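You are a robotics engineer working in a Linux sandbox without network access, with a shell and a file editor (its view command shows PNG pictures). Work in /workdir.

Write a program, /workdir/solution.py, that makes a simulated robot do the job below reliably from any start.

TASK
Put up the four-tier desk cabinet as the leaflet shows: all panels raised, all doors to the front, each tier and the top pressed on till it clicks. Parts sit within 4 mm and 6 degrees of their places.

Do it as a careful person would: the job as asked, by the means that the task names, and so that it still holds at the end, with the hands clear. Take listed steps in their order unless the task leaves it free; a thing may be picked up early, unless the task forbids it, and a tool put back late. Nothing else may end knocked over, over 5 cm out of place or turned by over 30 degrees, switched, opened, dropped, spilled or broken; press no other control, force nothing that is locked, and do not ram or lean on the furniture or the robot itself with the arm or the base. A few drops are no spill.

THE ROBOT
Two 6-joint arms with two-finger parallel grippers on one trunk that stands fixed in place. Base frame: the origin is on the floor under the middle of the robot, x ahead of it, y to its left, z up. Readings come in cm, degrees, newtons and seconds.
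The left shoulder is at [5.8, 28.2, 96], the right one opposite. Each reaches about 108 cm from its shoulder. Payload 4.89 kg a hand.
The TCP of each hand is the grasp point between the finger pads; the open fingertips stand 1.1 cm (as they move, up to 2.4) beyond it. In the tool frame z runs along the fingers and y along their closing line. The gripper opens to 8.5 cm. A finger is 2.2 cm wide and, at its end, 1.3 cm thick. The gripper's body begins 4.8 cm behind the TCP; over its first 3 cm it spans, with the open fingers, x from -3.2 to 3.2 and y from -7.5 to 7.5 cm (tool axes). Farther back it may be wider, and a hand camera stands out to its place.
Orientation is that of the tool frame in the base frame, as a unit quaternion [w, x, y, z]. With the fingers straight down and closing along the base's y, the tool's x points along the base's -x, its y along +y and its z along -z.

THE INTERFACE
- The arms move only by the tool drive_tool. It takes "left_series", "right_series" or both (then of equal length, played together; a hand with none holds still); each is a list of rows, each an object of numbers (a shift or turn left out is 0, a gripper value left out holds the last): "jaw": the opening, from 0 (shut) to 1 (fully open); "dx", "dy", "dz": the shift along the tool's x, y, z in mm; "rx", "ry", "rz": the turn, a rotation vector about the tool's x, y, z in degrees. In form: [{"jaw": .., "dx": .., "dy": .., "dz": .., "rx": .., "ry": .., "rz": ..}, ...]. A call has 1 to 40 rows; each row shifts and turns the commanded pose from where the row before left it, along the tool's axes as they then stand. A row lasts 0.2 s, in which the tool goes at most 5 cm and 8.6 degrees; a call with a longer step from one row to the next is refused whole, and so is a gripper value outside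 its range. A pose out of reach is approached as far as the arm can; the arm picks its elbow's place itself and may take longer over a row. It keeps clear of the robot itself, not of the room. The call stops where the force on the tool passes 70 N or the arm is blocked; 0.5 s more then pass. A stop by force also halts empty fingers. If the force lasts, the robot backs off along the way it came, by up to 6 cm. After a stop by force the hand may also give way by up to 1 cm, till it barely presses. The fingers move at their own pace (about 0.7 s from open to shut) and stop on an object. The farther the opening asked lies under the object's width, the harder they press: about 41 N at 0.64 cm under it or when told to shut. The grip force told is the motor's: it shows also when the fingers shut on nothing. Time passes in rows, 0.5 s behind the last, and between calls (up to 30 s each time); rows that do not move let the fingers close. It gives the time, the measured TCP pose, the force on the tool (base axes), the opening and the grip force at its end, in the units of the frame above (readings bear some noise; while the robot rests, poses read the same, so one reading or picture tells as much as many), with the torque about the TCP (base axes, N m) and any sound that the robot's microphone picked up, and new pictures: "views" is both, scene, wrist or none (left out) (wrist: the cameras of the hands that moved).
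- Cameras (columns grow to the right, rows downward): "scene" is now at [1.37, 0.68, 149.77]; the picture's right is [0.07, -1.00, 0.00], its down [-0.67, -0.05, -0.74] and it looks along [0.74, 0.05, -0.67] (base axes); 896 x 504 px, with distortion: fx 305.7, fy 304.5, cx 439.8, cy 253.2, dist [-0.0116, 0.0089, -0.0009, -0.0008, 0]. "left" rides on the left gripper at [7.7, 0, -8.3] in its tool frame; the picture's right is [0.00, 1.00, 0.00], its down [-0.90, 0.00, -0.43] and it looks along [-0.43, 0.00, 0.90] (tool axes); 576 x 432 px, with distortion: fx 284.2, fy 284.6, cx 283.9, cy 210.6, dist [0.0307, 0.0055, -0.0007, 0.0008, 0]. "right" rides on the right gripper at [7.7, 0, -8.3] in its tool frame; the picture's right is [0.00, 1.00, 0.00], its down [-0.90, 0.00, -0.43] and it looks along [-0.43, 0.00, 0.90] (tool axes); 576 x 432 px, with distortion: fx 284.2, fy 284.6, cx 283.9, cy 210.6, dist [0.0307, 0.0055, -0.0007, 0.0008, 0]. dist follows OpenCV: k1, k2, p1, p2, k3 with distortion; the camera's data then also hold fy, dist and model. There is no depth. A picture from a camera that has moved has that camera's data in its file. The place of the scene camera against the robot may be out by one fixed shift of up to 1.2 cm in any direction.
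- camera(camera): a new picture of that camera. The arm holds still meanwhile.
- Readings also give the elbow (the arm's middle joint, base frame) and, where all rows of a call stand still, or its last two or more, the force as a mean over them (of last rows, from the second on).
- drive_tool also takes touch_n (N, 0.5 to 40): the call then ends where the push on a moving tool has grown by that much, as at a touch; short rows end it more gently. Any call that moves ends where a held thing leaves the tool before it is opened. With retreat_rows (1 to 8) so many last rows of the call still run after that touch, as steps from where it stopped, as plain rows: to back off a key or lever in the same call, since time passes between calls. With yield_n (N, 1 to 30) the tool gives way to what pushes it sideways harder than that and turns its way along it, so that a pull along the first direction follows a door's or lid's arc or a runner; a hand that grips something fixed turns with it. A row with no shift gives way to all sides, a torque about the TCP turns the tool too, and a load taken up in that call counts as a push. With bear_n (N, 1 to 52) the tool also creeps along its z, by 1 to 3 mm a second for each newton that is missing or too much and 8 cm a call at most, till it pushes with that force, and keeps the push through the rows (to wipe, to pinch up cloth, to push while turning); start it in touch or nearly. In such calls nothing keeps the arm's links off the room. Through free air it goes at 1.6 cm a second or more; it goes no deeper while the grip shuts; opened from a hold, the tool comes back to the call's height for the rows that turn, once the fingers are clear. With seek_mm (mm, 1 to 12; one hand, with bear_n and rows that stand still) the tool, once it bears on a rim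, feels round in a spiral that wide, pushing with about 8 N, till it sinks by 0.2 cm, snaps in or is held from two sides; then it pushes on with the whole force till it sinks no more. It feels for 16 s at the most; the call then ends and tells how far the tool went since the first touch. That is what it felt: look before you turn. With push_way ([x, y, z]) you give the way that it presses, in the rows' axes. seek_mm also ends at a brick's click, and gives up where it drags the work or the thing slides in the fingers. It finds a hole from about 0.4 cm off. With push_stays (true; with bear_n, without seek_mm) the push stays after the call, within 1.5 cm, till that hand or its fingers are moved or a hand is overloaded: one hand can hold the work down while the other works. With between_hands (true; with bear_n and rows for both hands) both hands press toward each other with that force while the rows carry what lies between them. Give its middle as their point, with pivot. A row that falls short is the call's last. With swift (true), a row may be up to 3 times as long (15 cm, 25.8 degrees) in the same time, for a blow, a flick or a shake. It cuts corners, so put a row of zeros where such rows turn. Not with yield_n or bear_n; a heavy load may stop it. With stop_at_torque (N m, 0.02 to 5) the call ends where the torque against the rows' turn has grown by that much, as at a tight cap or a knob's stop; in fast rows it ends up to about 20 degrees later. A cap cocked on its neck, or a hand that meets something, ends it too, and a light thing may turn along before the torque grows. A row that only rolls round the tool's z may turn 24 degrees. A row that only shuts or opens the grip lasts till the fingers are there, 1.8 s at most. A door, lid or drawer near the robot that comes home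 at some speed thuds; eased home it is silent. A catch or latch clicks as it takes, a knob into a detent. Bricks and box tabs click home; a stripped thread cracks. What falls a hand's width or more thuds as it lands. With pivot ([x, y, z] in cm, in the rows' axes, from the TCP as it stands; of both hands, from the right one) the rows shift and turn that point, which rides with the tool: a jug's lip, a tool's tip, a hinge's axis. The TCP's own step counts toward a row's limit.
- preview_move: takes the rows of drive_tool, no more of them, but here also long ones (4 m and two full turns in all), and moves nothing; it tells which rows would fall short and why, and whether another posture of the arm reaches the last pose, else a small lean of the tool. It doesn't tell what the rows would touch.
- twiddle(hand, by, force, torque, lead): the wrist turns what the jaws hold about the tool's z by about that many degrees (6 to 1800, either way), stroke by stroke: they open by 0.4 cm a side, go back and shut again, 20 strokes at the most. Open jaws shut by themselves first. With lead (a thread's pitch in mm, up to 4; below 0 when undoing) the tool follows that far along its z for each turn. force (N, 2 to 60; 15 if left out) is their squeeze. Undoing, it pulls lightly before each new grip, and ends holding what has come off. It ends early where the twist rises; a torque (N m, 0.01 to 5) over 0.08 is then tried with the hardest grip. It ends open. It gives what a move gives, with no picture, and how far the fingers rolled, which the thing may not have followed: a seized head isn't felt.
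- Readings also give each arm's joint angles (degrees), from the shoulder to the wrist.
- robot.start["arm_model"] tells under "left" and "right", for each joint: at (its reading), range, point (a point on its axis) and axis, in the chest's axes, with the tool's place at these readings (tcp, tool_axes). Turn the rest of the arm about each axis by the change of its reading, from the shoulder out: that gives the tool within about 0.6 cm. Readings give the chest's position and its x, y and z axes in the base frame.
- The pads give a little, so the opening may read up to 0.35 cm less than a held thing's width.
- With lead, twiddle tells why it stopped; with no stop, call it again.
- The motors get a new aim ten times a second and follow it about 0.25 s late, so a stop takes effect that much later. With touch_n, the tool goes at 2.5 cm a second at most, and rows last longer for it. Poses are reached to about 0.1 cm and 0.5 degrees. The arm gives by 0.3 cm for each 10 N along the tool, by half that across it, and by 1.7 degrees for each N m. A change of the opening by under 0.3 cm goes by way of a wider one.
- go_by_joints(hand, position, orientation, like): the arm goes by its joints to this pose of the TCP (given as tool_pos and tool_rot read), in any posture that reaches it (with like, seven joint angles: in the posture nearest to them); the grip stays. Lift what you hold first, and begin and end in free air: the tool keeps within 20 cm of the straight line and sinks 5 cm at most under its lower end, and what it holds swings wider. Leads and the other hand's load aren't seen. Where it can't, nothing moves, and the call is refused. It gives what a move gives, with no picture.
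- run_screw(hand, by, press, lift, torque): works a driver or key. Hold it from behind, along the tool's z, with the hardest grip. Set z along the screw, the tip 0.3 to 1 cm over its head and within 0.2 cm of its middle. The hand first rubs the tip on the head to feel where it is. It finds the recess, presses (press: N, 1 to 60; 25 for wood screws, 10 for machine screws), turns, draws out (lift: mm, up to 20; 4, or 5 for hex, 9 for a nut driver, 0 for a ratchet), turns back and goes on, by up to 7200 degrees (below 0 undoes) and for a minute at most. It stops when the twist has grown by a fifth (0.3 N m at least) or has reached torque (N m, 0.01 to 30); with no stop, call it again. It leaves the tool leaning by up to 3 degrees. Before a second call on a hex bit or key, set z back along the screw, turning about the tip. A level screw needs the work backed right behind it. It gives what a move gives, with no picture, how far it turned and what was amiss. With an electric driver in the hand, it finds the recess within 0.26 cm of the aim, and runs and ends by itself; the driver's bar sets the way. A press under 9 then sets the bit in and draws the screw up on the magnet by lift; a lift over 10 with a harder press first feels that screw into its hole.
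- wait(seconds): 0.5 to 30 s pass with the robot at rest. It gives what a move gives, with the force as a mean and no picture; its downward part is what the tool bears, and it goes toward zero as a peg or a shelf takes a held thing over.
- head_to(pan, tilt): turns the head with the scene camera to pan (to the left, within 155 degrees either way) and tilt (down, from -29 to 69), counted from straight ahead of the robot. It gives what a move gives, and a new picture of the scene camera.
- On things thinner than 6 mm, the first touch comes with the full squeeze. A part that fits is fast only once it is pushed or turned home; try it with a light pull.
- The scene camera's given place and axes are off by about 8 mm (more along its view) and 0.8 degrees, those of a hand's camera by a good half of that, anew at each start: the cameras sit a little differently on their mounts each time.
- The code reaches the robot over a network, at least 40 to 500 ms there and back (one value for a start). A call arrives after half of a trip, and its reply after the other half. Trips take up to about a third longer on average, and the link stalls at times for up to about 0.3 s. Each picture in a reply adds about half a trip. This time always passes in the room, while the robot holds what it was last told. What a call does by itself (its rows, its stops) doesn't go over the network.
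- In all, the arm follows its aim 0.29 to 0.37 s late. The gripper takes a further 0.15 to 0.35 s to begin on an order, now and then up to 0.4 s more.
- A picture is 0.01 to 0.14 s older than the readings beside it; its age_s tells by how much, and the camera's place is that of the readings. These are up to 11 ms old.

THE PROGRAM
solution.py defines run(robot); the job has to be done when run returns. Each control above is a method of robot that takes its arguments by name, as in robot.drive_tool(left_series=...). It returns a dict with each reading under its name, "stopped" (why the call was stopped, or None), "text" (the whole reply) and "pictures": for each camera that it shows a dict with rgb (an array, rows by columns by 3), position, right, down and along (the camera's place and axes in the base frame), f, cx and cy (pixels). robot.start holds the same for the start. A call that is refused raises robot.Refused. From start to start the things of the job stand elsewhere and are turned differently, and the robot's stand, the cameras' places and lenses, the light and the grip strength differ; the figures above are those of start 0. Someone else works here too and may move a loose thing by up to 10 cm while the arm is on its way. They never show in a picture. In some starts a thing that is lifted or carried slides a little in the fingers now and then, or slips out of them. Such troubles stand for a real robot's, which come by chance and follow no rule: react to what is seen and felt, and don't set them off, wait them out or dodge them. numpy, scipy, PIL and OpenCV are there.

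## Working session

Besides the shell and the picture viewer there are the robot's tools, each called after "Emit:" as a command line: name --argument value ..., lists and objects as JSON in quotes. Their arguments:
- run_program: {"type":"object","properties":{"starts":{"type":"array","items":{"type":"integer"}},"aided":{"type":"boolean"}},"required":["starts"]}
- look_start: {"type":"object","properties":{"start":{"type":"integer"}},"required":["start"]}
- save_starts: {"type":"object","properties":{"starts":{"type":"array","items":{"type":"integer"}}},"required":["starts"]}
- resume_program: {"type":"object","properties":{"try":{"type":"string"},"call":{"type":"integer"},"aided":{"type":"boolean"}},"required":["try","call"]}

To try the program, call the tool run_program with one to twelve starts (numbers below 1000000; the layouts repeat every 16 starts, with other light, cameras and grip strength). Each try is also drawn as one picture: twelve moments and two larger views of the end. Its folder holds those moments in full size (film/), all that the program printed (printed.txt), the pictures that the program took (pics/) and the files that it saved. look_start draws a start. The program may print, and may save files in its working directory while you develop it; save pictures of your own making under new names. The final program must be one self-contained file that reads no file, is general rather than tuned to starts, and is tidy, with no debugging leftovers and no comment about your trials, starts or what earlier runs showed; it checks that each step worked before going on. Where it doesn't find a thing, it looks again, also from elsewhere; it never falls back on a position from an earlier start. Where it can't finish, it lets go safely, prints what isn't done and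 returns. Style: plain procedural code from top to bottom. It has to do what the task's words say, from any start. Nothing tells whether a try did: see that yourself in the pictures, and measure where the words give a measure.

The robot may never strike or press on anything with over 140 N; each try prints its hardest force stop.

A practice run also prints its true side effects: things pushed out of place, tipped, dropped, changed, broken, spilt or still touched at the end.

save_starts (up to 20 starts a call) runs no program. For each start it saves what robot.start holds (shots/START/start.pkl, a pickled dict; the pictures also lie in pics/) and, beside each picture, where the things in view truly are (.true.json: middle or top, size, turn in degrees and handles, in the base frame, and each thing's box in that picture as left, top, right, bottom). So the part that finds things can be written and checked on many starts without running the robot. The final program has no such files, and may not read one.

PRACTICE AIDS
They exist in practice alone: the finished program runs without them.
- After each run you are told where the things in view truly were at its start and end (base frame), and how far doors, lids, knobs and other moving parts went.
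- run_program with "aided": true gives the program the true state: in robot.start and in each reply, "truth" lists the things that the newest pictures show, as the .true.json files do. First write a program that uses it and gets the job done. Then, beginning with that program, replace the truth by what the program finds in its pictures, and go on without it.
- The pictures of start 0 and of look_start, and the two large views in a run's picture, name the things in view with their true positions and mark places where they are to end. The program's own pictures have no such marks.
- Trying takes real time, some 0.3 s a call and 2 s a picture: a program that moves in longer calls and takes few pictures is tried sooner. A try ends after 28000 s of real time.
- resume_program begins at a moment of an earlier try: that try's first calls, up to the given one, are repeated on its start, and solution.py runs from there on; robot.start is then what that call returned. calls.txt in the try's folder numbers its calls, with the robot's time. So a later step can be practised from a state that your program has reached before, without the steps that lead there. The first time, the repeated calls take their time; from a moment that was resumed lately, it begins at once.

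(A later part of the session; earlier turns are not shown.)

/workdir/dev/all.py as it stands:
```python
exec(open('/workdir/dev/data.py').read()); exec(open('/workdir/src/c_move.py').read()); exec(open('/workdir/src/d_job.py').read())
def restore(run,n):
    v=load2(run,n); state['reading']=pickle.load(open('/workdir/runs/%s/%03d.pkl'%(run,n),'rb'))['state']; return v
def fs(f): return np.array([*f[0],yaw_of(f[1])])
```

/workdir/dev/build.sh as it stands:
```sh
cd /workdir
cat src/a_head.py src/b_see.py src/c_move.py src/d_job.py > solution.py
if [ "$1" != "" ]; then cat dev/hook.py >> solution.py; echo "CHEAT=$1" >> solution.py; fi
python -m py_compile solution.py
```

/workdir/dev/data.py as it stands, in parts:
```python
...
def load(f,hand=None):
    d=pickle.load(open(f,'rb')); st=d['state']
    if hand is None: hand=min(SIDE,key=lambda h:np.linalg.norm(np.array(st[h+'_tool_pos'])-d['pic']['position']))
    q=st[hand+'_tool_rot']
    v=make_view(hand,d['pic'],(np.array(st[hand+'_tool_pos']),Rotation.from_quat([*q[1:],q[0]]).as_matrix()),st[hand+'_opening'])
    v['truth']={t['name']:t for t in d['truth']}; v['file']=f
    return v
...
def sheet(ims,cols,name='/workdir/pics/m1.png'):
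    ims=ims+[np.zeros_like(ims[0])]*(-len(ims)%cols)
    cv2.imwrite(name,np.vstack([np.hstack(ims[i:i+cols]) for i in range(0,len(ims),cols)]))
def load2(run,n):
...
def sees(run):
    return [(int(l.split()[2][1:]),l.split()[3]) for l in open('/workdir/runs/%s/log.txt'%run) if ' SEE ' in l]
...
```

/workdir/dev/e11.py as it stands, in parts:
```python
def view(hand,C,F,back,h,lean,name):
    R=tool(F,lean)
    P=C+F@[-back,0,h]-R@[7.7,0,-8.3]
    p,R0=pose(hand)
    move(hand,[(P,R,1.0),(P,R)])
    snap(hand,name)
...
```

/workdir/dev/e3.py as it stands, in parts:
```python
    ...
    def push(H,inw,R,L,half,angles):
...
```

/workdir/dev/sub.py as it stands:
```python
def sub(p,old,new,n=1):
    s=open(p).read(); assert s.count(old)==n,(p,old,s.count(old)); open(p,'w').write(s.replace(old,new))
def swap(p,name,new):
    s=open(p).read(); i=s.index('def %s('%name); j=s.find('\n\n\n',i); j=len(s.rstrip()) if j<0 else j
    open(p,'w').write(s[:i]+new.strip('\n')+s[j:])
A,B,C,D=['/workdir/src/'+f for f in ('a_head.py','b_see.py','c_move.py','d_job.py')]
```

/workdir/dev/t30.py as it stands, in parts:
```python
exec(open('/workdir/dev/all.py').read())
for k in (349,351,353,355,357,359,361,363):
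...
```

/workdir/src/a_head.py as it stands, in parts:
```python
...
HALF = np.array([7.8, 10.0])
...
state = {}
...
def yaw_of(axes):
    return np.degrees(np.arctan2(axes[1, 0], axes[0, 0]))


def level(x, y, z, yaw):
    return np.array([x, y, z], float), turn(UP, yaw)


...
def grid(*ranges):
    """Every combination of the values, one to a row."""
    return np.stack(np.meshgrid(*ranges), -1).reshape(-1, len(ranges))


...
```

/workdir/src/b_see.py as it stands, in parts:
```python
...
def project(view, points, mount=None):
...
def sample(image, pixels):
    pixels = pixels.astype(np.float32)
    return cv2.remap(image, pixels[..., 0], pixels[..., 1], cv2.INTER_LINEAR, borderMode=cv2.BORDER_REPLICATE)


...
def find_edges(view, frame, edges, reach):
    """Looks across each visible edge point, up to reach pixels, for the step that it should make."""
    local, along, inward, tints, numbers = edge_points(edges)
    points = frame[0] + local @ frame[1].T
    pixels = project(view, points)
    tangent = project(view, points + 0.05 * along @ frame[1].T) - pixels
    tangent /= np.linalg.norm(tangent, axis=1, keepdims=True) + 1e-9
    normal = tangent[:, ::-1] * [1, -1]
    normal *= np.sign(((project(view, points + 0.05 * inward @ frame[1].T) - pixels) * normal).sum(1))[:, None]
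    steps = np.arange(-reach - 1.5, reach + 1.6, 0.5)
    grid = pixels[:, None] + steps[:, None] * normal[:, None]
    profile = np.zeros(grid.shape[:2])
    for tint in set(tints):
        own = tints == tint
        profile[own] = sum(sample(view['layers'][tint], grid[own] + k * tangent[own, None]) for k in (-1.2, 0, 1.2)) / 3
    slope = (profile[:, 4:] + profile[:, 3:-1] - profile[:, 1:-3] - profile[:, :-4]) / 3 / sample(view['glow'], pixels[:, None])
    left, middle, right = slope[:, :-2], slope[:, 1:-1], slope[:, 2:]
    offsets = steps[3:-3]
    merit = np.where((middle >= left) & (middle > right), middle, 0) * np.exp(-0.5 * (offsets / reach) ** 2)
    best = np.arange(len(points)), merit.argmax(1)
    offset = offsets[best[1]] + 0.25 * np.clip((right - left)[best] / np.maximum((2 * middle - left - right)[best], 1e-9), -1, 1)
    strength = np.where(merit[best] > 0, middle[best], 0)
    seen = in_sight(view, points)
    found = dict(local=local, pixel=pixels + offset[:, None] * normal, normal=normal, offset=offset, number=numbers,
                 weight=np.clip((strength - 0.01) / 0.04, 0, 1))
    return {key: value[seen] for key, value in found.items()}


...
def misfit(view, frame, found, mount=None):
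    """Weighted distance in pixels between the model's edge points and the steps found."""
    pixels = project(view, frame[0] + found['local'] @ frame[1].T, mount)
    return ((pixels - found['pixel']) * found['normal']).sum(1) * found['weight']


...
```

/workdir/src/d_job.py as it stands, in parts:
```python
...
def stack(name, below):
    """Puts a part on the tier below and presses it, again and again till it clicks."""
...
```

```bash
cd /workdir; grep -v "   #" runs/023_start6/log.txt | cut -c1-200 | tail -70
```

```text
794 take left [  67.64   45.05   80.32 -179.63] 0.44 2.44 7
803  -> take True
803 put_on left pink [ -3.52   9.45   6.32 180.  ] [73.58  1.2  96.8   0.2 ]
803 bring_over left pink [ -3.53   9.45   6.29 180.  ] [73.36 29.97 74.    0.  ] [73.58  1.2  96.8   0.2 ]
803 HELD #339 pink 0.79 [0.06 0.04 0.02] [-0.04 -0.    0.18] expected [71.2  35.58 73.99  0.24] true [71.1, 35.6, 75.2] -90.0 0
808 HELD #341 pink 0.82 [ 0.02 -0.04 -0.01] [ 0.33 -0.07  0.  ] expected [ 73.21  30.06 100.89  -0.03] true [73.1, 30.0, 102.1] -90.0 0
811 DROP at [ 73.78   4.26 100.92   0.33]
818  -> bring_over False
818 set_down left pink [ -3.53   9.45   6.29 180.  ] [73.58  1.2  96.8   0.2 ]
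824 SEE #350 pink [73.82  4.34 97.3   1.15] 0.91 UUUU err [ 0.08 -0.06  0.1   0.24] [90, 90, 90, 90, 0, 0]
826 SEE #352 pink [73.87  4.4  97.25  1.09] 0.79 UUUU err [0.14 0.   0.05 0.17] [90, 90, 90, 90, 0, 0]
830 SEE #354 pink [73.86  4.42 97.24  1.05] 0.79 UUUU err [0.13 0.02 0.04 0.14] [90, 90, 90, 90, 0, 0]
830 take left [  70.15   13.85  103.48 -178.84] 0.44 2.44 7
841  -> take True
841 put_on left pink [ -3.52   9.45   6.32 180.  ] [73.58  1.2  96.8   0.2 ]
841 take_back left [ -3.58   9.45   6.39 180.  ] [73.36 29.97 74.    0.  ]
844 set_down left pink [ -3.58   9.45   6.39 180.  ] [73.58  1.2  96.8   0.2 ]
858 SEE #365 pink [73.37 29.99 74.    0.05] 0.95 UUUU err [ 0.07 -0.01  0.    0.05] [90, 90, 90, 90, 0, 0]
860 SEE #367 pink [73.4  29.99 74.    0.04] 0.86 UUUU err [ 0.1  -0.01  0.    0.04] [90, 90, 90, 90, 0, 0]
860 unfold left pink
863 SEE #369 pink [73.38 29.98 74.    0.06] 0.86 UUUU err [ 0.08 -0.02  0.    0.06] [90, 90, 90, 90, 0, 0]
867 SEE #371 green [73.55  1.23 89.2   0.14] 0.81 UUUU err [ 0.09 -0.   -0.   -0.16] [90, 90, 90, 90, 0, 0]
872 SEE #373 pink [73.39 29.99 74.    0.03] 0.86 UUUU err [ 0.09 -0.01  0.    0.03] [90, 90, 90, 90, 0, 0]
872 take left [  69.86   39.44   80.32 -179.97] 0.44 2.44 7
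882  -> take True
882 put_on left pink [ -3.52   9.45   6.32 180.  ] [73.55  1.23 96.8   0.14]
882 bring_over left pink [ -3.49   9.45   6.21 180.  ] [73.36 30.47 74.    0.  ] [73.55  1.23 96.8   0.14]
882 HELD #378 pink 0.80 [ 0.05  0.01 -0.02] [ 0.18 -0.06  0.09] expected [73.36 29.99 74.   -0.11] true [73.2, 30.0, 75.2] -90.0 0
886 HELD #380 pink 0.82 [0.03 0.   0.03] [ 0.13 -0.05 -0.01] expected [ 73.39  30.57 100.77   0.09] true [73.3, 30.6, 102.0] -90.0 0
890 HELD #382 pink 0.83 [ 0.04 -0.05  0.03] [ 0.07 -0.08  0.02] expected [ 73.56   1.06 100.93   0.21] true [73.5, 1.0, 102.1] -90.0 0
890  -> bring_over True
890 seat left pink [ -3.49   9.45   6.21 180.  ] [73.55  1.23 96.8   0.14]
896  -> seat True
899 press_home left pink
909 stack top pink
916 SEE #393 pink [73.51  1.39 96.8   0.08] 0.75 UUUU err [ 0.11  0.06 -0.    0.08] [90, 90, 90, 90, 0, 0]
923 SEE #395 top [ 92.09 -22.02  74.     3.94] 0.97  err [-0.01  0.08  0.   -0.06] [-1, -1, -1, -1, -1, -1]
923 take right [ 92.12 -22.43  77.7   93.94] 1.4 3.4 4
932  -> take True
932 put_on right top [ 0.   -0.42  3.7  90.  ] [ 73.51   1.39 104.4    0.08]
932 bring_over right top [ 0.   -0.36  3.67 90.  ] [ 73.36 -27.53  74.     0.  ] [ 73.51   1.39 104.4    0.08]
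932 HELD #399 top 0.94 [ 0.05 -0.07 -0.03] [ 0.01 -0.09 -0.  ] expected [ 92.09 -22.02  74.     3.9 ] true [92.1, -22.1, 75.4] -86.0 0
937 HELD #401 top 0.94 [-0.02  0.02  0.03] [ 0.04 -0.01  0.03] expected [ 73.33 -27.89 108.25   0.25] true [73.3, -27.9, 109.6] -90.0 0
941 DROP at [ 73.48  -4.33 108.22   0.21]
947  -> bring_over False
947 set_down right top [ 0.   -0.36  3.67 90.  ] [ 73.51   1.39 104.4    0.08]
954 SEE #410 top [ 73.26  -4.53 104.83  -0.44] 0.89  err [-0.24  0.07 -0.07  0.56] [-1, -1, -1, -1, -1, -1]
957 SEE #412 top [ 73.43  -4.52 104.69  -0.98] 0.81  err [-0.07  0.08 -0.21  0.02] [-1, -1, -1, -1, -1, -1]
959 SEE #414 top [ 73.52  -4.54 104.6   -2.06] 0.85  err [ 0.02  0.06 -0.3  -1.06] [-1, -1, -1, -1, -1, -1]
959 take right [ 73.73  -5.28 108.39  86.74] 1.4 3.4 4
970  -> take True
970 put_on right top [ 0.   -0.82  3.78 90.  ] [ 73.51   1.39 104.4    0.08]
970 take_back right [ 0.   -0.78  3.86 90.  ] [ 73.36 -27.53  74.     0.  ]
972 set_down right top [ 0.   -0.78  3.86 90.  ] [ 73.51   1.39 104.4    0.08]
988 SEE #425 top [ 73.38 -27.63  74.     0.09] 0.96  err [0.08 0.07 0.   0.09] [-1, -1, -1, -1, -1, -1]
991 SEE #427 top [ 73.36 -27.61  74.    -0.04] 0.97  err [ 0.06  0.09  0.   -0.04] [-1, -1, -1, -1, -1, -1]
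995 SEE #429 pink [73.51  1.38 96.8   0.06] 0.77 UUUU err [ 0.11  0.05 -0.    0.06] [90, 90, 90, 90, 0, 0]
1002 SEE #431 top [ 73.38 -27.6   74.     0.06] 0.95  err [0.08 0.1  0.   0.06] [-1, -1, -1, -1, -1, -1]
1002 take right [ 73.38 -28.01  77.7   90.06] 1.4 3.4 4
1012  -> take True
1012 put_on right top [ 0.   -0.42  3.7  90.  ] [ 73.51   1.38 104.4    0.06]
1012 bring_over right top [ 0.   -0.4   3.69 90.  ] [ 73.36 -27.53  74.     0.  ] [ 73.51   1.38 104.4    0.06]
1012 HELD #436 top 0.94 [ 0.04 -0.09 -0.02] [ 0.03 -0.21 -0.  ] expected [ 73.38 -27.6   74.     0.01] true [73.4, -27.7, 75.4] -90.0 0
1016 HELD #438 top 0.93 [-0.    0.04  0.02] [-0.06  0.07 -0.03] expected [ 73.28 -27.56 108.43   0.05] true [73.2, -27.5, 109.8] -90.0 0
1020 HELD #440 top 0.94 [ 0.03  0.02 -0.09] [-0.02  0.01 -0.12] expected [ 73.5    1.32 108.33   0.1 ] true [73.5, 1.4, 109.6] -90.0 0
1020  -> bring_over True
1020 seat right top [ 0.   -0.4   3.69 90.  ] [ 73.51   1.38 104.4    0.06]
1025  -> seat True
1029 check_cabinet
1032 SEE #446 top [ 73.67   1.45 104.4   -0.05] 0.87  err [ 0.07  0.05 -0.   -0.05] [-1, -1, -1, -1, -1, -1]
```

```bash
cd /workdir; sh dev/build.sh; awk 'length>120{print FILENAME": "FNR": "length": "$0}' src/*.py; grep -n -B3 "^# ------" solution.py | cut -c1-90; ls shots | tr '\n' ' '; python - <<'E'
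import json,glob
for f in sorted(glob.glob('shots/0/pics/*.true.json'))[:1]:
    T=json.load(open(f)); 
    T=T if isinstance(T,list) else T.get('things',T)
    for t in T:
        if 'leaf' in str(t.get('name')) or 'sheet' in str(t.get('name')): print(t)
E
```

```text
src/a_head.py: 87: 122:     return np.min([np.max(np.abs((spots[..., :2] - origin[:2]) @ axes[:2, :2]) - HALF, -1) for origin, axes in frames], 0)
src/b_see.py: 143: 128:     slope = (profile[:, 4:] + profile[:, 3:-1] - profile[:, 1:-3] - profile[:, :-4]) / 3 / sample(view['glow'], pixels[:, None])
src/b_see.py: 148: 129:     offset = offsets[best[1]] + 0.25 * np.clip((right - left)[best] / np.maximum((2 * middle - left - right)[best], 1e-9), -1, 1)
src/b_see.py: 281: 122:     """Finds how a camera really sits on its hand from sightings (view, part, its frame in that view) of resting parts."""
src/b_see.py: 286: 129:         return {name: level(*(first[name][0][:2] + x[6 + 3 * i:8 + 3 * i]), state['desk'], yaw_of(first[name][1]) + x[8 + 3 * i])
src/b_see.py: 291: 122:         return np.concatenate([misfit(view, now[name], edges, x[:6]) for (view, name, _), edges in zip(sightings, found)])
src/d_job.py: 149: 121:     """Tool axes in the tier's frame, the slant of the grip on the tab, how far that is lifted, the slant of the push."""
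src/d_job.py: 353: 121:     """Lifts the held part beside the stack and brings it over it; stops if it no longer sits in the fingers as taken."""
src/d_job.py: 412: 121:     """Lowers the part straight onto the stack or the desk and lets go; it may have fallen, so it is sought from afar."""
src/d_job.py: 424: 124:     """Seats the held part on the stack. One that slides in the fingers is set down; one that does not fit is taken back."""
57-    """A step could not be done."""
58-
59-
60:# ---------------------------------------------------------------- geometry
--
100-    return np.array(PANELS[panel]['hinge'], float), swing @ inward, swing @ UP, pivot
101-
102-
103:# ---------------------------------------------------------------- pictures
--
158-    return seen
159-
160-
161:# ---------------------------------------------------------------- the parts' edges
--
416-    return sightings
417-
418-
419:# ---------------------------------------------------------------- reach and room
--
481-    return np.linalg.norm(shift), np.degrees(Rotation.from_matrix(axes).magnitude())
482-
483-
484:# ---------------------------------------------------------------- moving
--
608-    drive(hand, [raised_by(tool_pose(hand), 7)])
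609-
610-
611:# ---------------------------------------------------------------- looking
--
753-    raise Unfinished('the %s part was not found' % name)
754-
755-
756:# ---------------------------------------------------------------- raising the panels
--
830-        push_panel(hand, frame, panel)
831-
832-
833:# ---------------------------------------------------------------- moving the parts on
--
937-    slide_till_there(hand, 'white', free_place('white', np.clip(state['front'] + 12, x
938-
939-
940:# ---------------------------------------------------------------- stacking
0 1 10 11 12 13 14 15 2 3 4 5 6 7 8 9 
```

```bash
cd /workdir; cat > dev/t31.py <<'E'
exec(open('/workdir/dev/all.py').read())
ims=[]; seen=set()
for r in sorted(glob.glob('/workdir/runs/01[4678]_*')):
    r=r.split('/')[-1]; s=int(r.split('start')[1])
    if s in seen: continue
    best=None
    for k,name in sees(r):
        if name not in('white','blue','green'): continue
        try: d=pickle.load(open('/workdir/runs/%s/%03d.pkl'%(r,k),'rb'))
        except Exception: continue
        if d['own']['frames'][name][0][2]<80: continue
        best=k
    if best is None: continue
    seen.add(s); v=load2(r,best); c=state['frames']['white'][0]
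    xs=np.arange(c[0]+58,c[0]+20,-0.15); ys=np.arange(c[1]+22,c[1]-22,-0.15)
    g=np.stack(np.meshgrid(xs,ys,[74.],indexing='ij'),-1)[:,:,0]
    im=sample(v['rgb'][:,:,::-1].copy(),project(v,g)); cv2.putText(im,str(s),(4,22),0,.8,(0,0,255),2); ims.append(im[:250,:290])
sheet(ims,4); print(len(ims))
E
python dev/t31.py
```

```text
16
```

View /workdir/pics/m1.png

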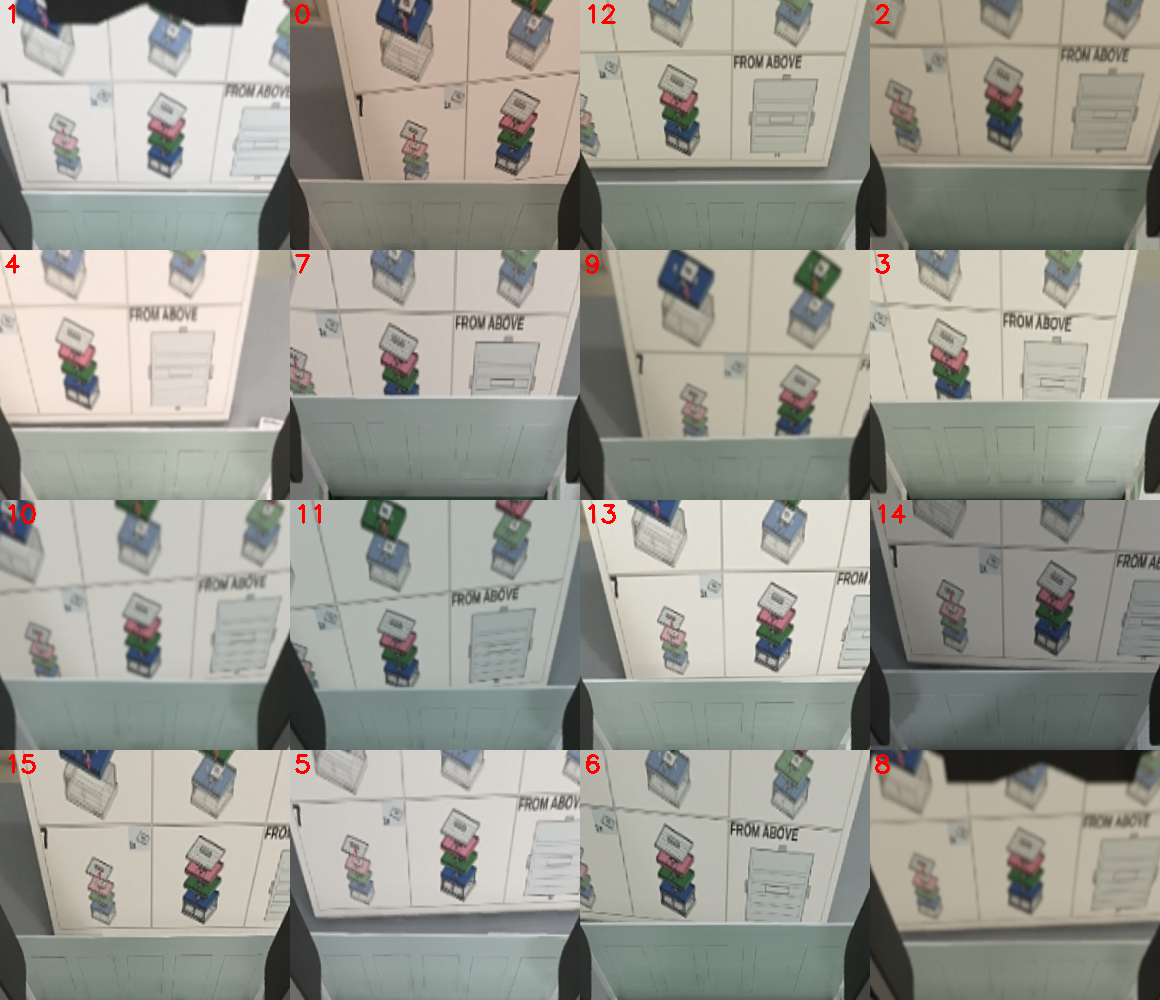

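```bash
cd /workdir; python - <<'E'
exec(open('dev/sub.py').read())
sub(A,"""    return np.min([np.max(np.abs((spots[..., :2] - origin[:2]) @ axes[:2, :2]) - HALF, -1) for origin, axes in frames], 0)
""","""    outside = [np.abs((spots[..., :2] - origin[:2]) @ axes[:2, :2]) - HALF for origin, axes in frames]
    return np.max(outside, -1).min(0)
""")
sub(B,"""    grid = pixels[:, None] + steps[:, None] * normal[:, None]
    profile = np.zeros(grid.shape[:2])
    for tint in set(tints):
        own = tints == tint
        profile[own] = sum(sample(view['layers'][tint], grid[own] + k * tangent[own, None]) for k in (-1.2, 0, 1.2)) / 3
    slope = (profile[:, 4:] + profile[:, 3:-1] - profile[:, 1:-3] - profile[:, :-4]) / 3 / sample(view['glow'], pixels[:, None])
""","""    cuts = pixels[:, None] + steps[:, None] * normal[:, None]
    profile = np.zeros(cuts.shape[:2])
    for tint in set(tints):
        own = tints == tint
        profile[own] = sum(sample(view['layers'][tint], cuts[own] + k * tangent[own, None]) for k in (-1.2, 0, 1.2)) / 3
    profile /= sample(view['glow'], pixels[:, None])
    slope = (profile[:, 4:] + profile[:, 3:-1] - profile[:, 1:-3] - profile[:, :-4]) / 3
""")
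sub(B,"""    offset = offsets[best[1]] + 0.25 * np.clip((right - left)[best] / np.maximum((2 * middle - left - right)[best], 1e-9), -1, 1)
""","""    skew = (right - left)[best] / np.maximum((2 * middle - left - right)[best], 1e-9)
    offset = offsets[best[1]] + 0.25 * np.clip(skew, -1, 1)
""")
sub(B,'''"""Finds how a camera really sits on its hand from sightings (view, part, its frame in that view) of resting parts."""''',
 '''"""Finds how a camera really sits on its hand from sightings (view, part, its frame there) of resting parts."""''')
sub(B,"""        return {name: level(*(first[name][0][:2] + x[6 + 3 * i:8 + 3 * i]), state['desk'], yaw_of(first[name][1]) + x[8 + 3 * i])
                for i, name in enumerate(names)}
""","""        return {name: level(*(first[name][0][:2] + (dx, dy)), state['desk'], yaw_of(first[name][1]) + swing)
                for name, (dx, dy, swing) in zip(names, x[6:].reshape(-1, 3))}
""")
sub(B,"""        return np.concatenate([misfit(view, now[name], edges, x[:6]) for (view, name, _), edges in zip(sightings, found)])
""","""        return np.hstack([misfit(view, now[name], edges, x[:6]) for (view, name, _), edges in zip(sightings, found)])
""")
sub(D,'''"""Tool axes in the tier's frame, the slant of the grip on the tab, how far that is lifted, the slant of the push."""''',
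 '''"""Tool axes in the tier's frame, the slant of the grip on the tab, how far it is lifted, the push's slant."""''')
sub(D,'''"""Lifts the held part beside the stack and brings it over it; stops if it no longer sits in the fingers as taken."""''',
 '''"""Lifts the held part beside the stack and brings it over it; stops if it has moved in the fingers."""''')
sub(D,'''"""Lowers the part straight onto the stack or the desk and lets go; it may have fallen, so it is sought from afar."""''',
 '''"""Lowers the part straight onto the stack or the desk, lets go, and looks from afar where it has come to lie."""''')
sub(D,'''"""Seats the held part on the stack. One that slides in the fingers is set down; one that does not fit is taken back."""''',
 '''"""Seats the held part on the stack; sets it down if it slides in the fingers, takes it back if it does not fit."""''')
E
awk 'length>120{print FILENAME": "FNR": "length}' src/*.py; sh dev/build.sh False
python - <<'E'
import ast,re
src=''.join(open('/workdir/src/'+f).read() for f in ('a_head.py','b_see.py','c_move.py','d_job.py'))
t=ast.parse(src)
names=[n.name for n in t.body if isinstance(n,(ast.FunctionDef,ast.ClassDef))]+[x.id for n in t.body if isinstance(n,ast.Assign) for tg in n.targets for x in ast.walk(tg) if isinstance(x,ast.Name)]
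for n in names:
    if len(re.findall(r'\b%s\b'%n,src))<2: print('unused',n)
G=set(names)
for f in t.body:
    if isinstance(f,ast.FunctionDef):
        st={x.id for x in ast.walk(f) if isinstance(x,ast.Name) and isinstance(x.ctx,ast.Store)}|{a.arg for x in ast.walk(f) if isinstance(x,ast.arguments) for a in x.args}
        ld={x.id for x in ast.walk(f) if isinstance(x,ast.Name) and isinstance(x.ctx,ast.Load)}
        if st&G: print('shadow',f.name,st&G)
        if st-ld-{'_'}: print('unused local',f.name,st-ld-{'_'})
E
python dev/t22.py 1 2 '018_start1[01]' | tail -3; cat dev/summ.py
```

```text
unused run
unused local likely_frames {'score'}
76 bad 0 time 93 [0.7  0.71 0.74 0.82 0.85]
import sys,re,glob,collections,numpy as np
for run in sorted(glob.glob('/workdir/runs/%s_start*'%sys.argv[1])):
    L=open(run+'/log.txt').read().split('\n')
    c=collections.Counter(l.split()[1] for l in L if len(l.split())>1)
    sh=[];er=[]
    for l in L:
        m=re.match(r'\d+ SEE #(\d+) (\w+) \[.*?\] ([\d.]+) (\S*) ?(?:err \[(.*?)\] (\[.*\]))?',l)
        if m:
            sh.append(float(m[3]))
            if m[5]:
                e=np.array(m[5].split(),float); e[3]=(e[3]+90)%180-90; er.append(np.abs(e)); ang=eval(m[6])
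                bad=m[2]!='top' and any(a>=0 and s!=('U' if a>85 else 'f' if a<5 else '?') for s,a in zip(m[4],ang))
                if bad or max(abs(e[:2]))>.2 or abs(e[3])>.8 or float(m[3])<.62 or max(ang[4:])>2: print('   ',l[:140])
            elif float(m[3])<.62: print('   ',l[:140])
        elif 'False' in l and '->' in l or re.search(r'set_down|note_fall|heard: (?!snap)|held thing|blocked|passe|Not fin|out of reach',l): print('   ',l[:220])
        elif 'HELD' in l:
            m=re.search(r'HELD #\d+ \w+ ([\d.]+) \[(.*?)\] \[(.*?)\]',l)
            if float(m[1])<.55 or np.abs(np.array(m[2].split(),float)).max()>.22 or np.abs(np.array(m[3].split(),float)).max()>1.2: print('   ',l[:200])
    F=[np.linalg.norm(eval(m[1])) for l in L for m in [re.search(r'F (\[.*?\])',l)] if m]
    print(run.split('/')[-1],{k:c[k] for k in 'survey SEE raise_panel slide take put_on seat press_home'.split()},'min share %.2f'%min(sh),'max err',np.max(er,0).round(2) if er else '','Fmax %.0f'%max(F),[l[:12] for l in L if ' END' in l])
```

Emit:
run_program --starts '[24,16,19,23,26,27]' --aided true

```text
start 24: the program ran to its end; ended at 833 s after 401 calls; force stops 0; side effects: none; picture: runs/024_start24/film.png
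truly, at the start (base frame, cm): white desk tier middle [76.8, -3.7, 75.2], turned -95.0 degrees; blue desk tier middle [77.6, 21.2, 75.2], turned -90.0 degrees; green desk tier middle [77.6, -26.8, 75.2], turned -92.0 degrees; pink desk tier middle [96.3, 18.0, 75.2], turned -89.0 degrees; desk cabinet top middle [95.7, -25.4, 75.3], turned -90.0 degrees; blue desk tier right door middle [73.8, 17.2, 75.3], turned to -0.0 degrees (shut 0.0, open 95.0); blue desk tier door frame middle [73.5, 21.2, 75.2], turned to -0.0 degrees (shut 0.0, open 90.0); blue desk tier left door middle [73.9, 25.3, 75.3], turned to -0.0 degrees (shut 0.0, open 95.0); blue desk tier right side panel middle [77.5, 15.0, 75.8], turned to -0.0 degrees (shut 0.0, open 90.0); green desk tier right door middle [73.8, -30.7, 75.3], turned to -0.0 degrees (shut 0.0, open 95.0); green desk tier right side panel middle [77.5, -33.0, 75.8], turned to -0.0 degrees (shut 0.0, open 90.0); blue desk tier left side panel middle [77.6, 27.5, 75.8], turned to -0.0 degrees (shut 0.0, open 90.0); green desk tier door frame middle [73.5, -26.6, 75.2], turned to -0.0 degrees (shut 0.0, open 90.0); blue desk tier back panel middle [81.4, 21.2, 75.2], turned to -0.0 degrees (shut 0.0, open 90.0); white desk tier left door middle [73.4, 0.7, 75.3], turned to -0.0 degrees (shut 0.0, open 95.0); white desk tier left side panel middle [77.3, 2.6, 75.8], turned to -0.0 degrees (shut 0.0, open 90.0)
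truly, at the end (base frame, cm): white desk tier middle [76.6, -4.0, 75.2], turned -90.0 degrees; blue desk tier middle [76.6, -4.0, 82.8], turned -90.0 degrees; green desk tier middle [76.6, -4.0, 90.4], turned -90.0 degrees; pink desk tier middle [76.6, -4.0, 98.0], turned -89.0 degrees; desk cabinet top middle [76.6, -4.0, 105.7], turned -89.0 degrees; pink desk tier right side panel middle [76.7, -13.4, 101.7], turned to 90.0 degrees (shut 0.0, open 90.0); pink desk tier right door middle [69.4, -8.1, 101.5], turned to 0.0 degrees (shut 0.0, open 95.0); green desk tier right side panel middle [76.6, -13.4, 94.1], turned to 90.0 degrees (shut 0.0, open 90.0); green desk tier right door middle [69.3, -8.0, 93.9], turned to 0.0 degrees (shut 0.0, open 95.0)
truly, parts that move: blue desk tier right door turns from 0 (shut) to 95 (open) degrees: -0 at the start, -0 to -0 on the way, 0 at the end; blue desk tier door frame turns from 0 (shut) to 90 (open) degrees: -0 at the start, -0 to 90 on the way, 90 at the end; blue desk tier left door turns from 0 (shut) to 95 (open) degrees: -0 at the start, -0 to -0 on the way, 0 at the end; blue desk tier right side panel turns from 0 (shut) to 90 (open) degrees: -0 at the start, -0 to 90 on the way, 90 at the end; green desk tier right door turns from 0 (shut) to 95 (open) degrees: -0 at the start, -0 to -0 on the way, 0 at the end; green desk tier right side panel turns from 0 (shut) to 90 (open) degrees: -0 at the start, -0 to 90 on the way, 90 at the end; blue desk tier left side panel turns from 0 (shut) to 90 (open) degrees: -0 at the start, -0 to 90 on the way, 90 at the end; green desk tier door frame turns from 0 (shut) to 90 (open) degrees: -0 at the start, -0 to 90 on the way, 90 at the end
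The cabinet is up.

start 16: the program ran to its end; ended at 908 s after 384 calls; force stops 0; side effects: none; picture: runs/024_start16/film.png
truly, at the start (base frame, cm): white desk tier middle [76.1, 1.2, 75.2], turned -81.0 degrees; blue desk tier middle [71.0, 25.8, 75.2], turned -88.0 degrees; green desk tier middle [73.4, -21.7, 75.2], turned -90.0 degrees; pink desk tier middle [95.2, 27.1, 75.2], turned -82.0 degrees; desk cabinet top middle [91.4, -23.5, 75.3], turned -90.0 degrees; blue desk tier left door middle [67.2, 29.7, 75.3], turned to -0.0 degrees (shut 0.0, open 95.0); blue desk tier left side panel middle [70.8, 32.0, 75.8], turned to -0.0 degrees (shut 0.0, open 90.0); blue desk tier door frame middle [66.9, 25.7, 75.2], turned to -0.0 degrees (shut 0.0, open 90.0); blue desk tier right door middle [67.5, 21.6, 75.3], turned to -0.0 degrees (shut 0.0, open 95.0); blue desk tier back panel middle [74.9, 25.9, 75.2], turned to -0.0 degrees (shut 0.0, open 90.0); blue desk tier right side panel middle [71.3, 19.6, 75.8], turned to -0.0 degrees (shut 0.0, open 90.0); green desk tier door frame middle [69.2, -21.7, 75.2], turned to -0.0 degrees (shut 0.0, open 90.0); green desk tier right door middle [69.6, -25.8, 75.3], turned to -0.0 degrees (shut 0.0, open 95.0); green desk tier left door middle [69.7, -17.7, 75.3], turned to -0.0 degrees (shut 0.0, open 95.0); green desk tier right side panel middle [73.3, -28.0, 75.8], turned to -0.0 degrees (shut 0.0, open 90.0); green desk tier left side panel middle [73.4, -15.5, 75.8], turned to -0.0 degrees (shut 0.0, open 90.0)
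truly, at the end (base frame, cm): white desk tier middle [73.9, 1.2, 75.2], turned -90.0 degrees; blue desk tier middle [73.9, 1.2, 82.8], turned -90.0 degrees; green desk tier middle [73.9, 1.2, 90.4], turned -90.0 degrees; pink desk tier middle [73.9, 1.2, 98.0], turned -90.0 degrees; desk cabinet top middle [73.9, 1.2, 105.7], turned -90.0 degrees; pink desk tier left side panel middle [73.9, 10.6, 101.7], turned to 90.0 degrees (shut 0.0, open 90.0); pink desk tier left door middle [66.6, 5.2, 101.5], turned to -0.0 degrees (shut 0.0, open 95.0); pink desk tier right side panel middle [73.9, -8.3, 101.7], turned to 90.0 degrees (shut 0.0, open 90.0); green desk tier left side panel middle [73.9, 10.6, 94.1], turned to 90.0 degrees (shut 0.0, open 90.0)
truly, parts that move: blue desk tier left door turns from 0 (shut) to 95 (open) degrees: -0 at the start, -0 to -0 on the way, 0 at the end; blue desk tier left side panel turns from 0 (shut) to 90 (open) degrees: -0 at the start, -0 to 90 on the way, 90 at the end; blue desk tier door frame turns from 0 (shut) to 90 (open) degrees: -0 at the start, -0 to 90 on the way, 90 at the end; blue desk tier right door turns from 0 (shut) to 95 (open) degrees: -0 at the start, -0 to -0 on the way, 0 at the end; blue desk tier back panel turns from 0 (shut) to 90 (open) degrees: -0 at the start, -0 to 90 on the way, 90 at the end; blue desk tier right side panel turns from 0 (shut) to 90 (open) degrees: -0 at the start, -0 to 90 on the way, 90 at the end; green desk tier door frame turns from 0 (shut) to 90 (open) degrees: -0 at the start, -0 to 90 on the way, 90 at the end; green desk tier right door turns from 0 (shut) to 95 (open) degrees: -0 at the start, -0 to -0 on the way, -0 at the end
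The cabinet is up.

start 19: the program ran to its end; ended at 858 s after 390 calls; force stops 0; side effects: none; picture: runs/024_start19/film.png
truly, at the start (base frame, cm): white desk tier middle [81.8, -4.5, 75.2], turned -90.0 degrees; blue desk tier middle [77.6, 17.4, 75.2], turned -90.0 degrees; green desk tier middle [77.7, -28.3, 75.2], turned -85.0 degrees; pink desk tier middle [96.0, 23.2, 75.2], turned -87.0 degrees; desk cabinet top middle [97.5, -32.1, 75.3], turned -100.0 degrees; green desk tier left door middle [73.7, -24.6, 75.3], turned to -0.0 degrees (shut 0.0, open 95.0); green desk tier door frame middle [73.6, -28.7, 75.2], turned to -0.0 degrees (shut 0.0, open 90.0); green desk tier right door middle [74.4, -32.7, 75.3], turned to -0.0 degrees (shut 0.0, open 95.0); green desk tier left side panel middle [77.2, -22.1, 75.8], turned to -0.0 degrees (shut 0.0, open 90.0); green desk tier right side panel middle [78.2, -34.6, 75.8], turned to -0.0 degrees (shut 0.0, open 90.0); green desk tier back panel middle [81.5, -28.0, 75.2], turned to -0.0 degrees (shut 0.0, open 90.0); white desk tier right door middle [78.2, -8.6, 75.3], turned to -0.0 degrees (shut 0.0, open 95.0); blue desk tier door frame middle [73.5, 17.3, 75.2], turned to -0.0 degrees (shut 0.0, open 90.0); blue desk tier right door middle [74.0, 13.3, 75.3], turned to -0.0 degrees (shut 0.0, open 95.0); blue desk tier left door middle [73.9, 21.4, 75.3], turned to -0.0 degrees (shut 0.0, open 95.0); white desk tier right side panel middle [81.9, -10.8, 75.8], turned to -0.0 degrees (shut 0.0, open 90.0)
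truly, at the end (base frame, cm): white desk tier middle [78.7, -4.8, 75.2], turned -89.0 degrees; blue desk tier middle [78.7, -4.8, 82.8], turned -90.0 degrees; green desk tier middle [78.7, -4.8, 90.4], turned -89.0 degrees; pink desk tier middle [78.7, -4.8, 98.0], turned -89.0 degrees; desk cabinet top middle [78.7, -4.8, 105.7], turned -89.0 degrees; pink desk tier right side panel middle [78.8, -14.3, 101.7], turned to 90.0 degrees (shut 0.0, open 90.0); pink desk tier right door middle [71.5, -8.9, 101.5], turned to 0.0 degrees (shut 0.0, open 95.0); green desk tier right side panel middle [78.8, -14.3, 94.1], turned to 90.0 degrees (shut 0.0, open 90.0); green desk tier right door middle [71.5, -8.9, 93.9], turned to 0.0 degrees (shut 0.0, open 95.0)
truly, parts that move: green desk tier left door turns from 0 (shut) to 95 (open) degrees: -0 at the start, -0 to 0.1 on the way, 0 at the end; green desk tier door frame turns from 0 (shut) to 90 (open) degrees: -0 at the start, -0 to 90 on the way, 90 at the end; green desk tier right door turns from 0 (shut) to 95 (open) degrees: -0 at the start, -0 to -0 on the way, 0 at the end; green desk tier left side panel turns from 0 (shut) to 90 (open) degrees: -0 at the start, -0 to 90 on the way, 90 at the end; green desk tier right side panel turns from 0 (shut) to 90 (open) degrees: -0 at the start, -0 to 90 on the way, 90 at the end; green desk tier back panel turns from 0 (shut) to 90 (open) degrees: -0 at the start, -0 to 90 on the way, 90 at the end; white desk tier right door turns from 0 (shut) to 95 (open) degrees: -0 at the start, -0 to -0 on the way, 0 at the end; blue desk tier door frame turns from 0 (shut) to 90 (open) degrees: -0 at the start, -0 to 90 on the way, 90 at the end
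The cabinet is up.

start 23: the program ran to its end; ended at 927 s after 463 calls; force stops 0; side effects: none; picture: runs/024_start23/film.png
truly, at the start (base frame, cm): white desk tier middle [77.6, -10.2, 75.2], turned -85.0 degrees; blue desk tier middle [73.4, 13.4, 75.2], turned -86.0 degrees; green desk tier middle [71.7, -34.0, 75.2], turned -88.0 degrees; pink desk tier middle [93.5, 14.1, 75.2], turned -95.0 degrees; desk cabinet top middle [92.3, -32.6, 75.3], turned -3.0 degrees; green desk tier door frame middle [67.6, -34.1, 75.2], turned to -0.0 degrees (shut 0.0, open 90.0); green desk tier right door middle [68.1, -38.1, 75.3], turned to -0.0 degrees (shut 0.0, open 95.0); green desk tier left door middle [67.8, -30.1, 75.3], turned to -0.0 degrees (shut 0.0, open 95.0); blue desk tier left side panel middle [72.9, 19.6, 75.8], turned to -0.0 degrees (shut 0.0, open 90.0); green desk tier right side panel middle [71.9, -40.2, 75.8], turned to -0.0 degrees (shut 0.0, open 90.0); green desk tier left side panel middle [71.5, -27.7, 75.8], turned to -0.0 degrees (shut 0.0, open 90.0); blue desk tier left door middle [69.4, 17.1, 75.3], turned to -0.0 degrees (shut 0.0, open 95.0); green desk tier back panel middle [75.5, -33.8, 75.2], turned to -0.0 degrees (shut 0.0, open 90.0); blue desk tier door frame middle [69.3, 13.1, 75.2], turned to -0.0 degrees (shut 0.0, open 90.0); blue desk tier back panel middle [77.2, 13.7, 75.2], turned to -0.0 degrees (shut 0.0, open 90.0); blue desk tier right door middle [70.0, 9.1, 75.3], turned to -0.0 degrees (shut 0.0, open 95.0)
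truly, at the end (base frame, cm): white desk tier middle [75.0, -9.8, 75.2], turned -90.0 degrees; blue desk tier middle [75.0, -9.8, 82.8], turned -90.0 degrees; green desk tier middle [75.0, -9.8, 90.4], turned -90.0 degrees; pink desk tier middle [75.0, -9.8, 98.0], turned -90.0 degrees; desk cabinet top middle [75.0, -9.8, 105.7], turned -90.0 degrees; pink desk tier right side panel middle [75.0, -19.2, 101.7], turned to 90.0 degrees (shut 0.0, open 90.0); pink desk tier right door middle [67.8, -13.8, 101.5], turned to 0.0 degrees (shut 0.0, open 95.0); green desk tier right side panel middle [75.0, -19.2, 94.1], turned to 90.0 degrees (shut 0.0, open 90.0); green desk tier right door middle [67.7, -13.7, 93.9], turned to 0.0 degrees (shut 0.0, open 95.0); pink desk tier door frame middle [67.8, -9.7, 101.1], turned to 90.0 degrees (shut 0.0, open 90.0); blue desk tier right side panel middle [75.0, -19.2, 86.5], turned to 90.0 degrees (shut 0.0, open 90.0); green desk tier door frame middle [67.8, -9.7, 93.5], turned to 90.0 degrees (shut 0.0, open 90.0); blue desk tier right door middle [67.7, -13.7, 86.3], turned to 0.0 degrees (shut 0.0, open 95.0); pink desk tier left door middle [67.8, -5.7, 101.5], turned to 0.0 degrees (shut 0.0, open 95.0)
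truly, parts that move: green desk tier door frame turns from 0 (shut) to 90 (open) degrees: -0 at the start, -0 to 90 on the way, 90 at the end; green desk tier right door turns from 0 (shut) to 95 (open) degrees: -0 at the start, -0 to -0 on the way, 0 at the end; green desk tier left door turns from 0 (shut) to 95 (open) degrees: -0 at the start, -0 to -0 on the way, 0 at the end; blue desk tier left side panel turns from 0 (shut) to 90 (open) degrees: -0 at the start, -0 to 90 on the way, 90 at the end; green desk tier right side panel turns from 0 (shut) to 90 (open) degrees: -0 at the start, -0 to 90 on the way, 90 at the end; green desk tier left side panel turns from 0 (shut) to 90 (open) degrees: -0 at the start, -0 to 90 on the way, 90 at the end; blue desk tier left door turns from 0 (shut) to 95 (open) degrees: -0 at the start, -0 to -0 on the way, 0 at the end; green desk tier back panel turns from 0 (shut) to 90 (open) degrees: -0 at the start, -0 to 90 on the way, 90 at the end
The cabinet is up.

start 26: the program ran to its end; ended at 902 s after 373 calls; force stops 0; side effects: none; picture: runs/024_start26/film.png
truly, at the start (base frame, cm): white desk tier middle [78.5, -0.7, 75.2], turned -95.0 degrees; blue desk tier middle [73.6, 25.5, 75.2], turned -94.0 degrees; green desk tier middle [73.1, -23.6, 75.2], turned -86.0 degrees; pink desk tier middle [92.6, 24.7, 75.2], turned -95.0 degrees; desk cabinet top middle [91.3, -23.3, 75.3], turned -89.0 degrees; green desk tier right door middle [69.7, -27.9, 75.3], turned to -0.0 degrees (shut 0.0, open 95.0); green desk tier door frame middle [69.0, -23.9, 75.2], turned to -0.0 degrees (shut 0.0, open 90.0); green desk tier right side panel middle [73.5, -29.8, 75.8], turned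 to -0.0 degrees (shut 0.0, open 90.0); green desk tier left door middle [69.1, -19.8, 75.3], turned to -0.0 degrees (shut 0.0, open 95.0); green desk tier left side panel middle [72.7, -17.4, 75.8], turned to -0.0 degrees (shut 0.0, open 90.0); green desk tier back panel middle [76.9, -23.3, 75.2], turned to -0.0 degrees (shut 0.0, open 90.0); blue desk tier right door middle [69.6, 21.7, 75.3], turned to -0.0 degrees (shut 0.0, open 95.0); blue desk tier door frame middle [69.5, 25.8, 75.2], turned to -0.0 degrees (shut 0.0, open 90.0); blue desk tier right side panel middle [73.1, 19.2, 75.8], turned to -0.0 degrees (shut 0.0, open 90.0); blue desk tier left door middle [70.2, 29.7, 75.3], turned to -0.0 degrees (shut 0.0, open 95.0); blue desk tier left side panel middle [74.0, 31.7, 75.8], turned to -0.0 degrees (shut 0.0, open 90.0)
truly, at the end (base frame, cm): white desk tier middle [76.2, -0.6, 75.2], turned -90.0 degrees; blue desk tier middle [76.2, -0.6, 82.8], turned -90.0 degrees; green desk tier middle [76.2, -0.6, 90.4], turned -90.0 degrees; pink desk tier middle [76.2, -0.6, 98.0], turned -90.0 degrees; desk cabinet top middle [76.2, -0.6, 105.7], turned -90.0 degrees; pink desk tier right side panel middle [76.2, -10.1, 101.7], turned to 90.0 degrees (shut 0.0, open 90.0)
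truly, parts that move: green desk tier right door turns from 0 (shut) to 95 (open) degrees: -0 at the start, -0 to -0 on the way, 0 at the end; green desk tier door frame turns from 0 (shut) to 90 (open) degrees: -0 at the start, -0 to 90 on the way, 90 at the end; green desk tier right side panel turns from 0 (shut) to 90 (open) degrees: -0 at the start, -0 to 90 on the way, 90 at the end; green desk tier left door turns from 0 (shut) to 95 (open) degrees: -0 at the start, -0 to -0 on the way, 0 at the end; green desk tier left side panel turns from 0 (shut) to 90 (open) degrees: -0 at the start, -0 to 90 on the way, 90 at the end; green desk tier back panel turns from 0 (shut) to 90 (open) degrees: -0 at the start, -0 to 90 on the way, 90 at the end; blue desk tier right door turns from 0 (shut) to 95 (open) degrees: -0 at the start, -0 to -0 on the way, 0 at the end; blue desk tier door frame turns from 0 (shut) to 90 (open) degrees: -0 at the start, -0 to 90 on the way, 90 at the end
The cabinet is up.

start 27: the program ran to its end; ended at 902 s after 422 calls; force stops 0; side effects: none; picture: runs/024_start27/film.png
truly, at the start (base frame, cm): white desk tier middle [78.5, -5.9, 75.2], turned -95.0 degrees; blue desk tier middle [72.2, 18.5, 75.2], turned -82.0 degrees; green desk tier middle [73.0, -29.8, 75.2], turned -85.0 degrees; pink desk tier middle [92.0, 19.3, 75.2], turned -91.0 degrees; desk cabinet top middle [91.4, -29.7, 75.3], turned -89.0 degrees; green desk tier right door middle [69.7, -34.1, 75.3], turned to -0.0 degrees (shut 0.0, open 95.0); green desk tier right side panel middle [73.5, -36.0, 75.8], turned to -0.0 degrees (shut 0.0, open 90.0); green desk tier door frame middle [68.9, -30.1, 75.2], turned to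 -0.0 degrees (shut 0.0, open 90.0); green desk tier left door middle [69.0, -26.1, 75.3], turned to -0.0 degrees (shut 0.0, open 95.0); green desk tier back panel middle [76.8, -29.5, 75.2], turned to -0.0 degrees (shut 0.0, open 90.0); green desk tier left side panel middle [72.5, -23.5, 75.8], turned to -0.0 degrees (shut 0.0, open 90.0); blue desk tier left side panel middle [71.4, 24.7, 75.8], turned to -0.0 degrees (shut 0.0, open 90.0); blue desk tier left door middle [68.0, 22.0, 75.3], turned to -0.0 degrees (shut 0.0, open 95.0); blue desk tier door frame middle [68.2, 17.9, 75.2], turned to -0.0 degrees (shut 0.0, open 90.0); blue desk tier back panel middle [76.0, 19.0, 75.2], turned to -0.0 degrees (shut 0.0, open 90.0); white desk tier right side panel middle [78.0, -12.1, 75.8], turned to -0.0 degrees (shut 0.0, open 90.0)
truly, at the end (base frame, cm): white desk tier middle [76.1, -6.4, 75.2], turned -90.0 degrees; blue desk tier middle [76.1, -6.4, 82.8], turned -90.0 degrees; green desk tier middle [76.1, -6.4, 90.4], turned -90.0 degrees; pink desk tier middle [76.1, -6.4, 98.0], turned -89.0 degrees; desk cabinet top middle [76.1, -6.4, 105.7], turned -89.0 degrees; pink desk tier right side panel middle [76.2, -15.9, 101.7], turned to 90.0 degrees (shut 0.0, open 90.0); pink desk tier right door middle [68.8, -10.5, 101.5], turned to 0.0 degrees (shut 0.0, open 95.0); green desk tier right side panel middle [76.1, -15.9, 94.1], turned to 90.0 degrees (shut 0.0, open 90.0); green desk tier right door middle [68.8, -10.5, 93.9], turned to 0.0 degrees (shut 0.0, open 95.0); pink desk tier door frame middle [68.9, -6.5, 101.1], turned to 90.0 degrees (shut 0.0, open 90.0)
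truly, parts that move: green desk tier right door turns from 0 (shut) to 95 (open) degrees: -0 at the start, -0 to -0 on the way, 0 at the end; green desk tier right side panel turns from 0 (shut) to 90 (open) degrees: -0 at the start, -0 to 90 on the way, 90 at the end; green desk tier door frame turns from 0 (shut) to 90 (open) degrees: -0 at the start, -0 to 90 on the way, 90 at the end; green desk tier left door turns from 0 (shut) to 95 (open) degrees: -0 at the start, -0 to -0 on the way, 0 at the end; green desk tier back panel turns from 0 (shut) to 90 (open) degrees: -0 at the start, -0 to 90 on the way, 90 at the end; green desk tier left side panel turns from 0 (shut) to 90 (open) degrees: -0 at the start, -0 to 90 on the way, 90 at the end; blue desk tier left side panel turns from 0 (shut) to 90 (open) degrees: -0 at the start, -0 to 90 on the way, 90 at the end; blue desk tier left door turns from 0 (shut) to 95 (open) degrees: -0 at the start, -0 to -0 on the way, 0 at the end
The cabinet is up.
```

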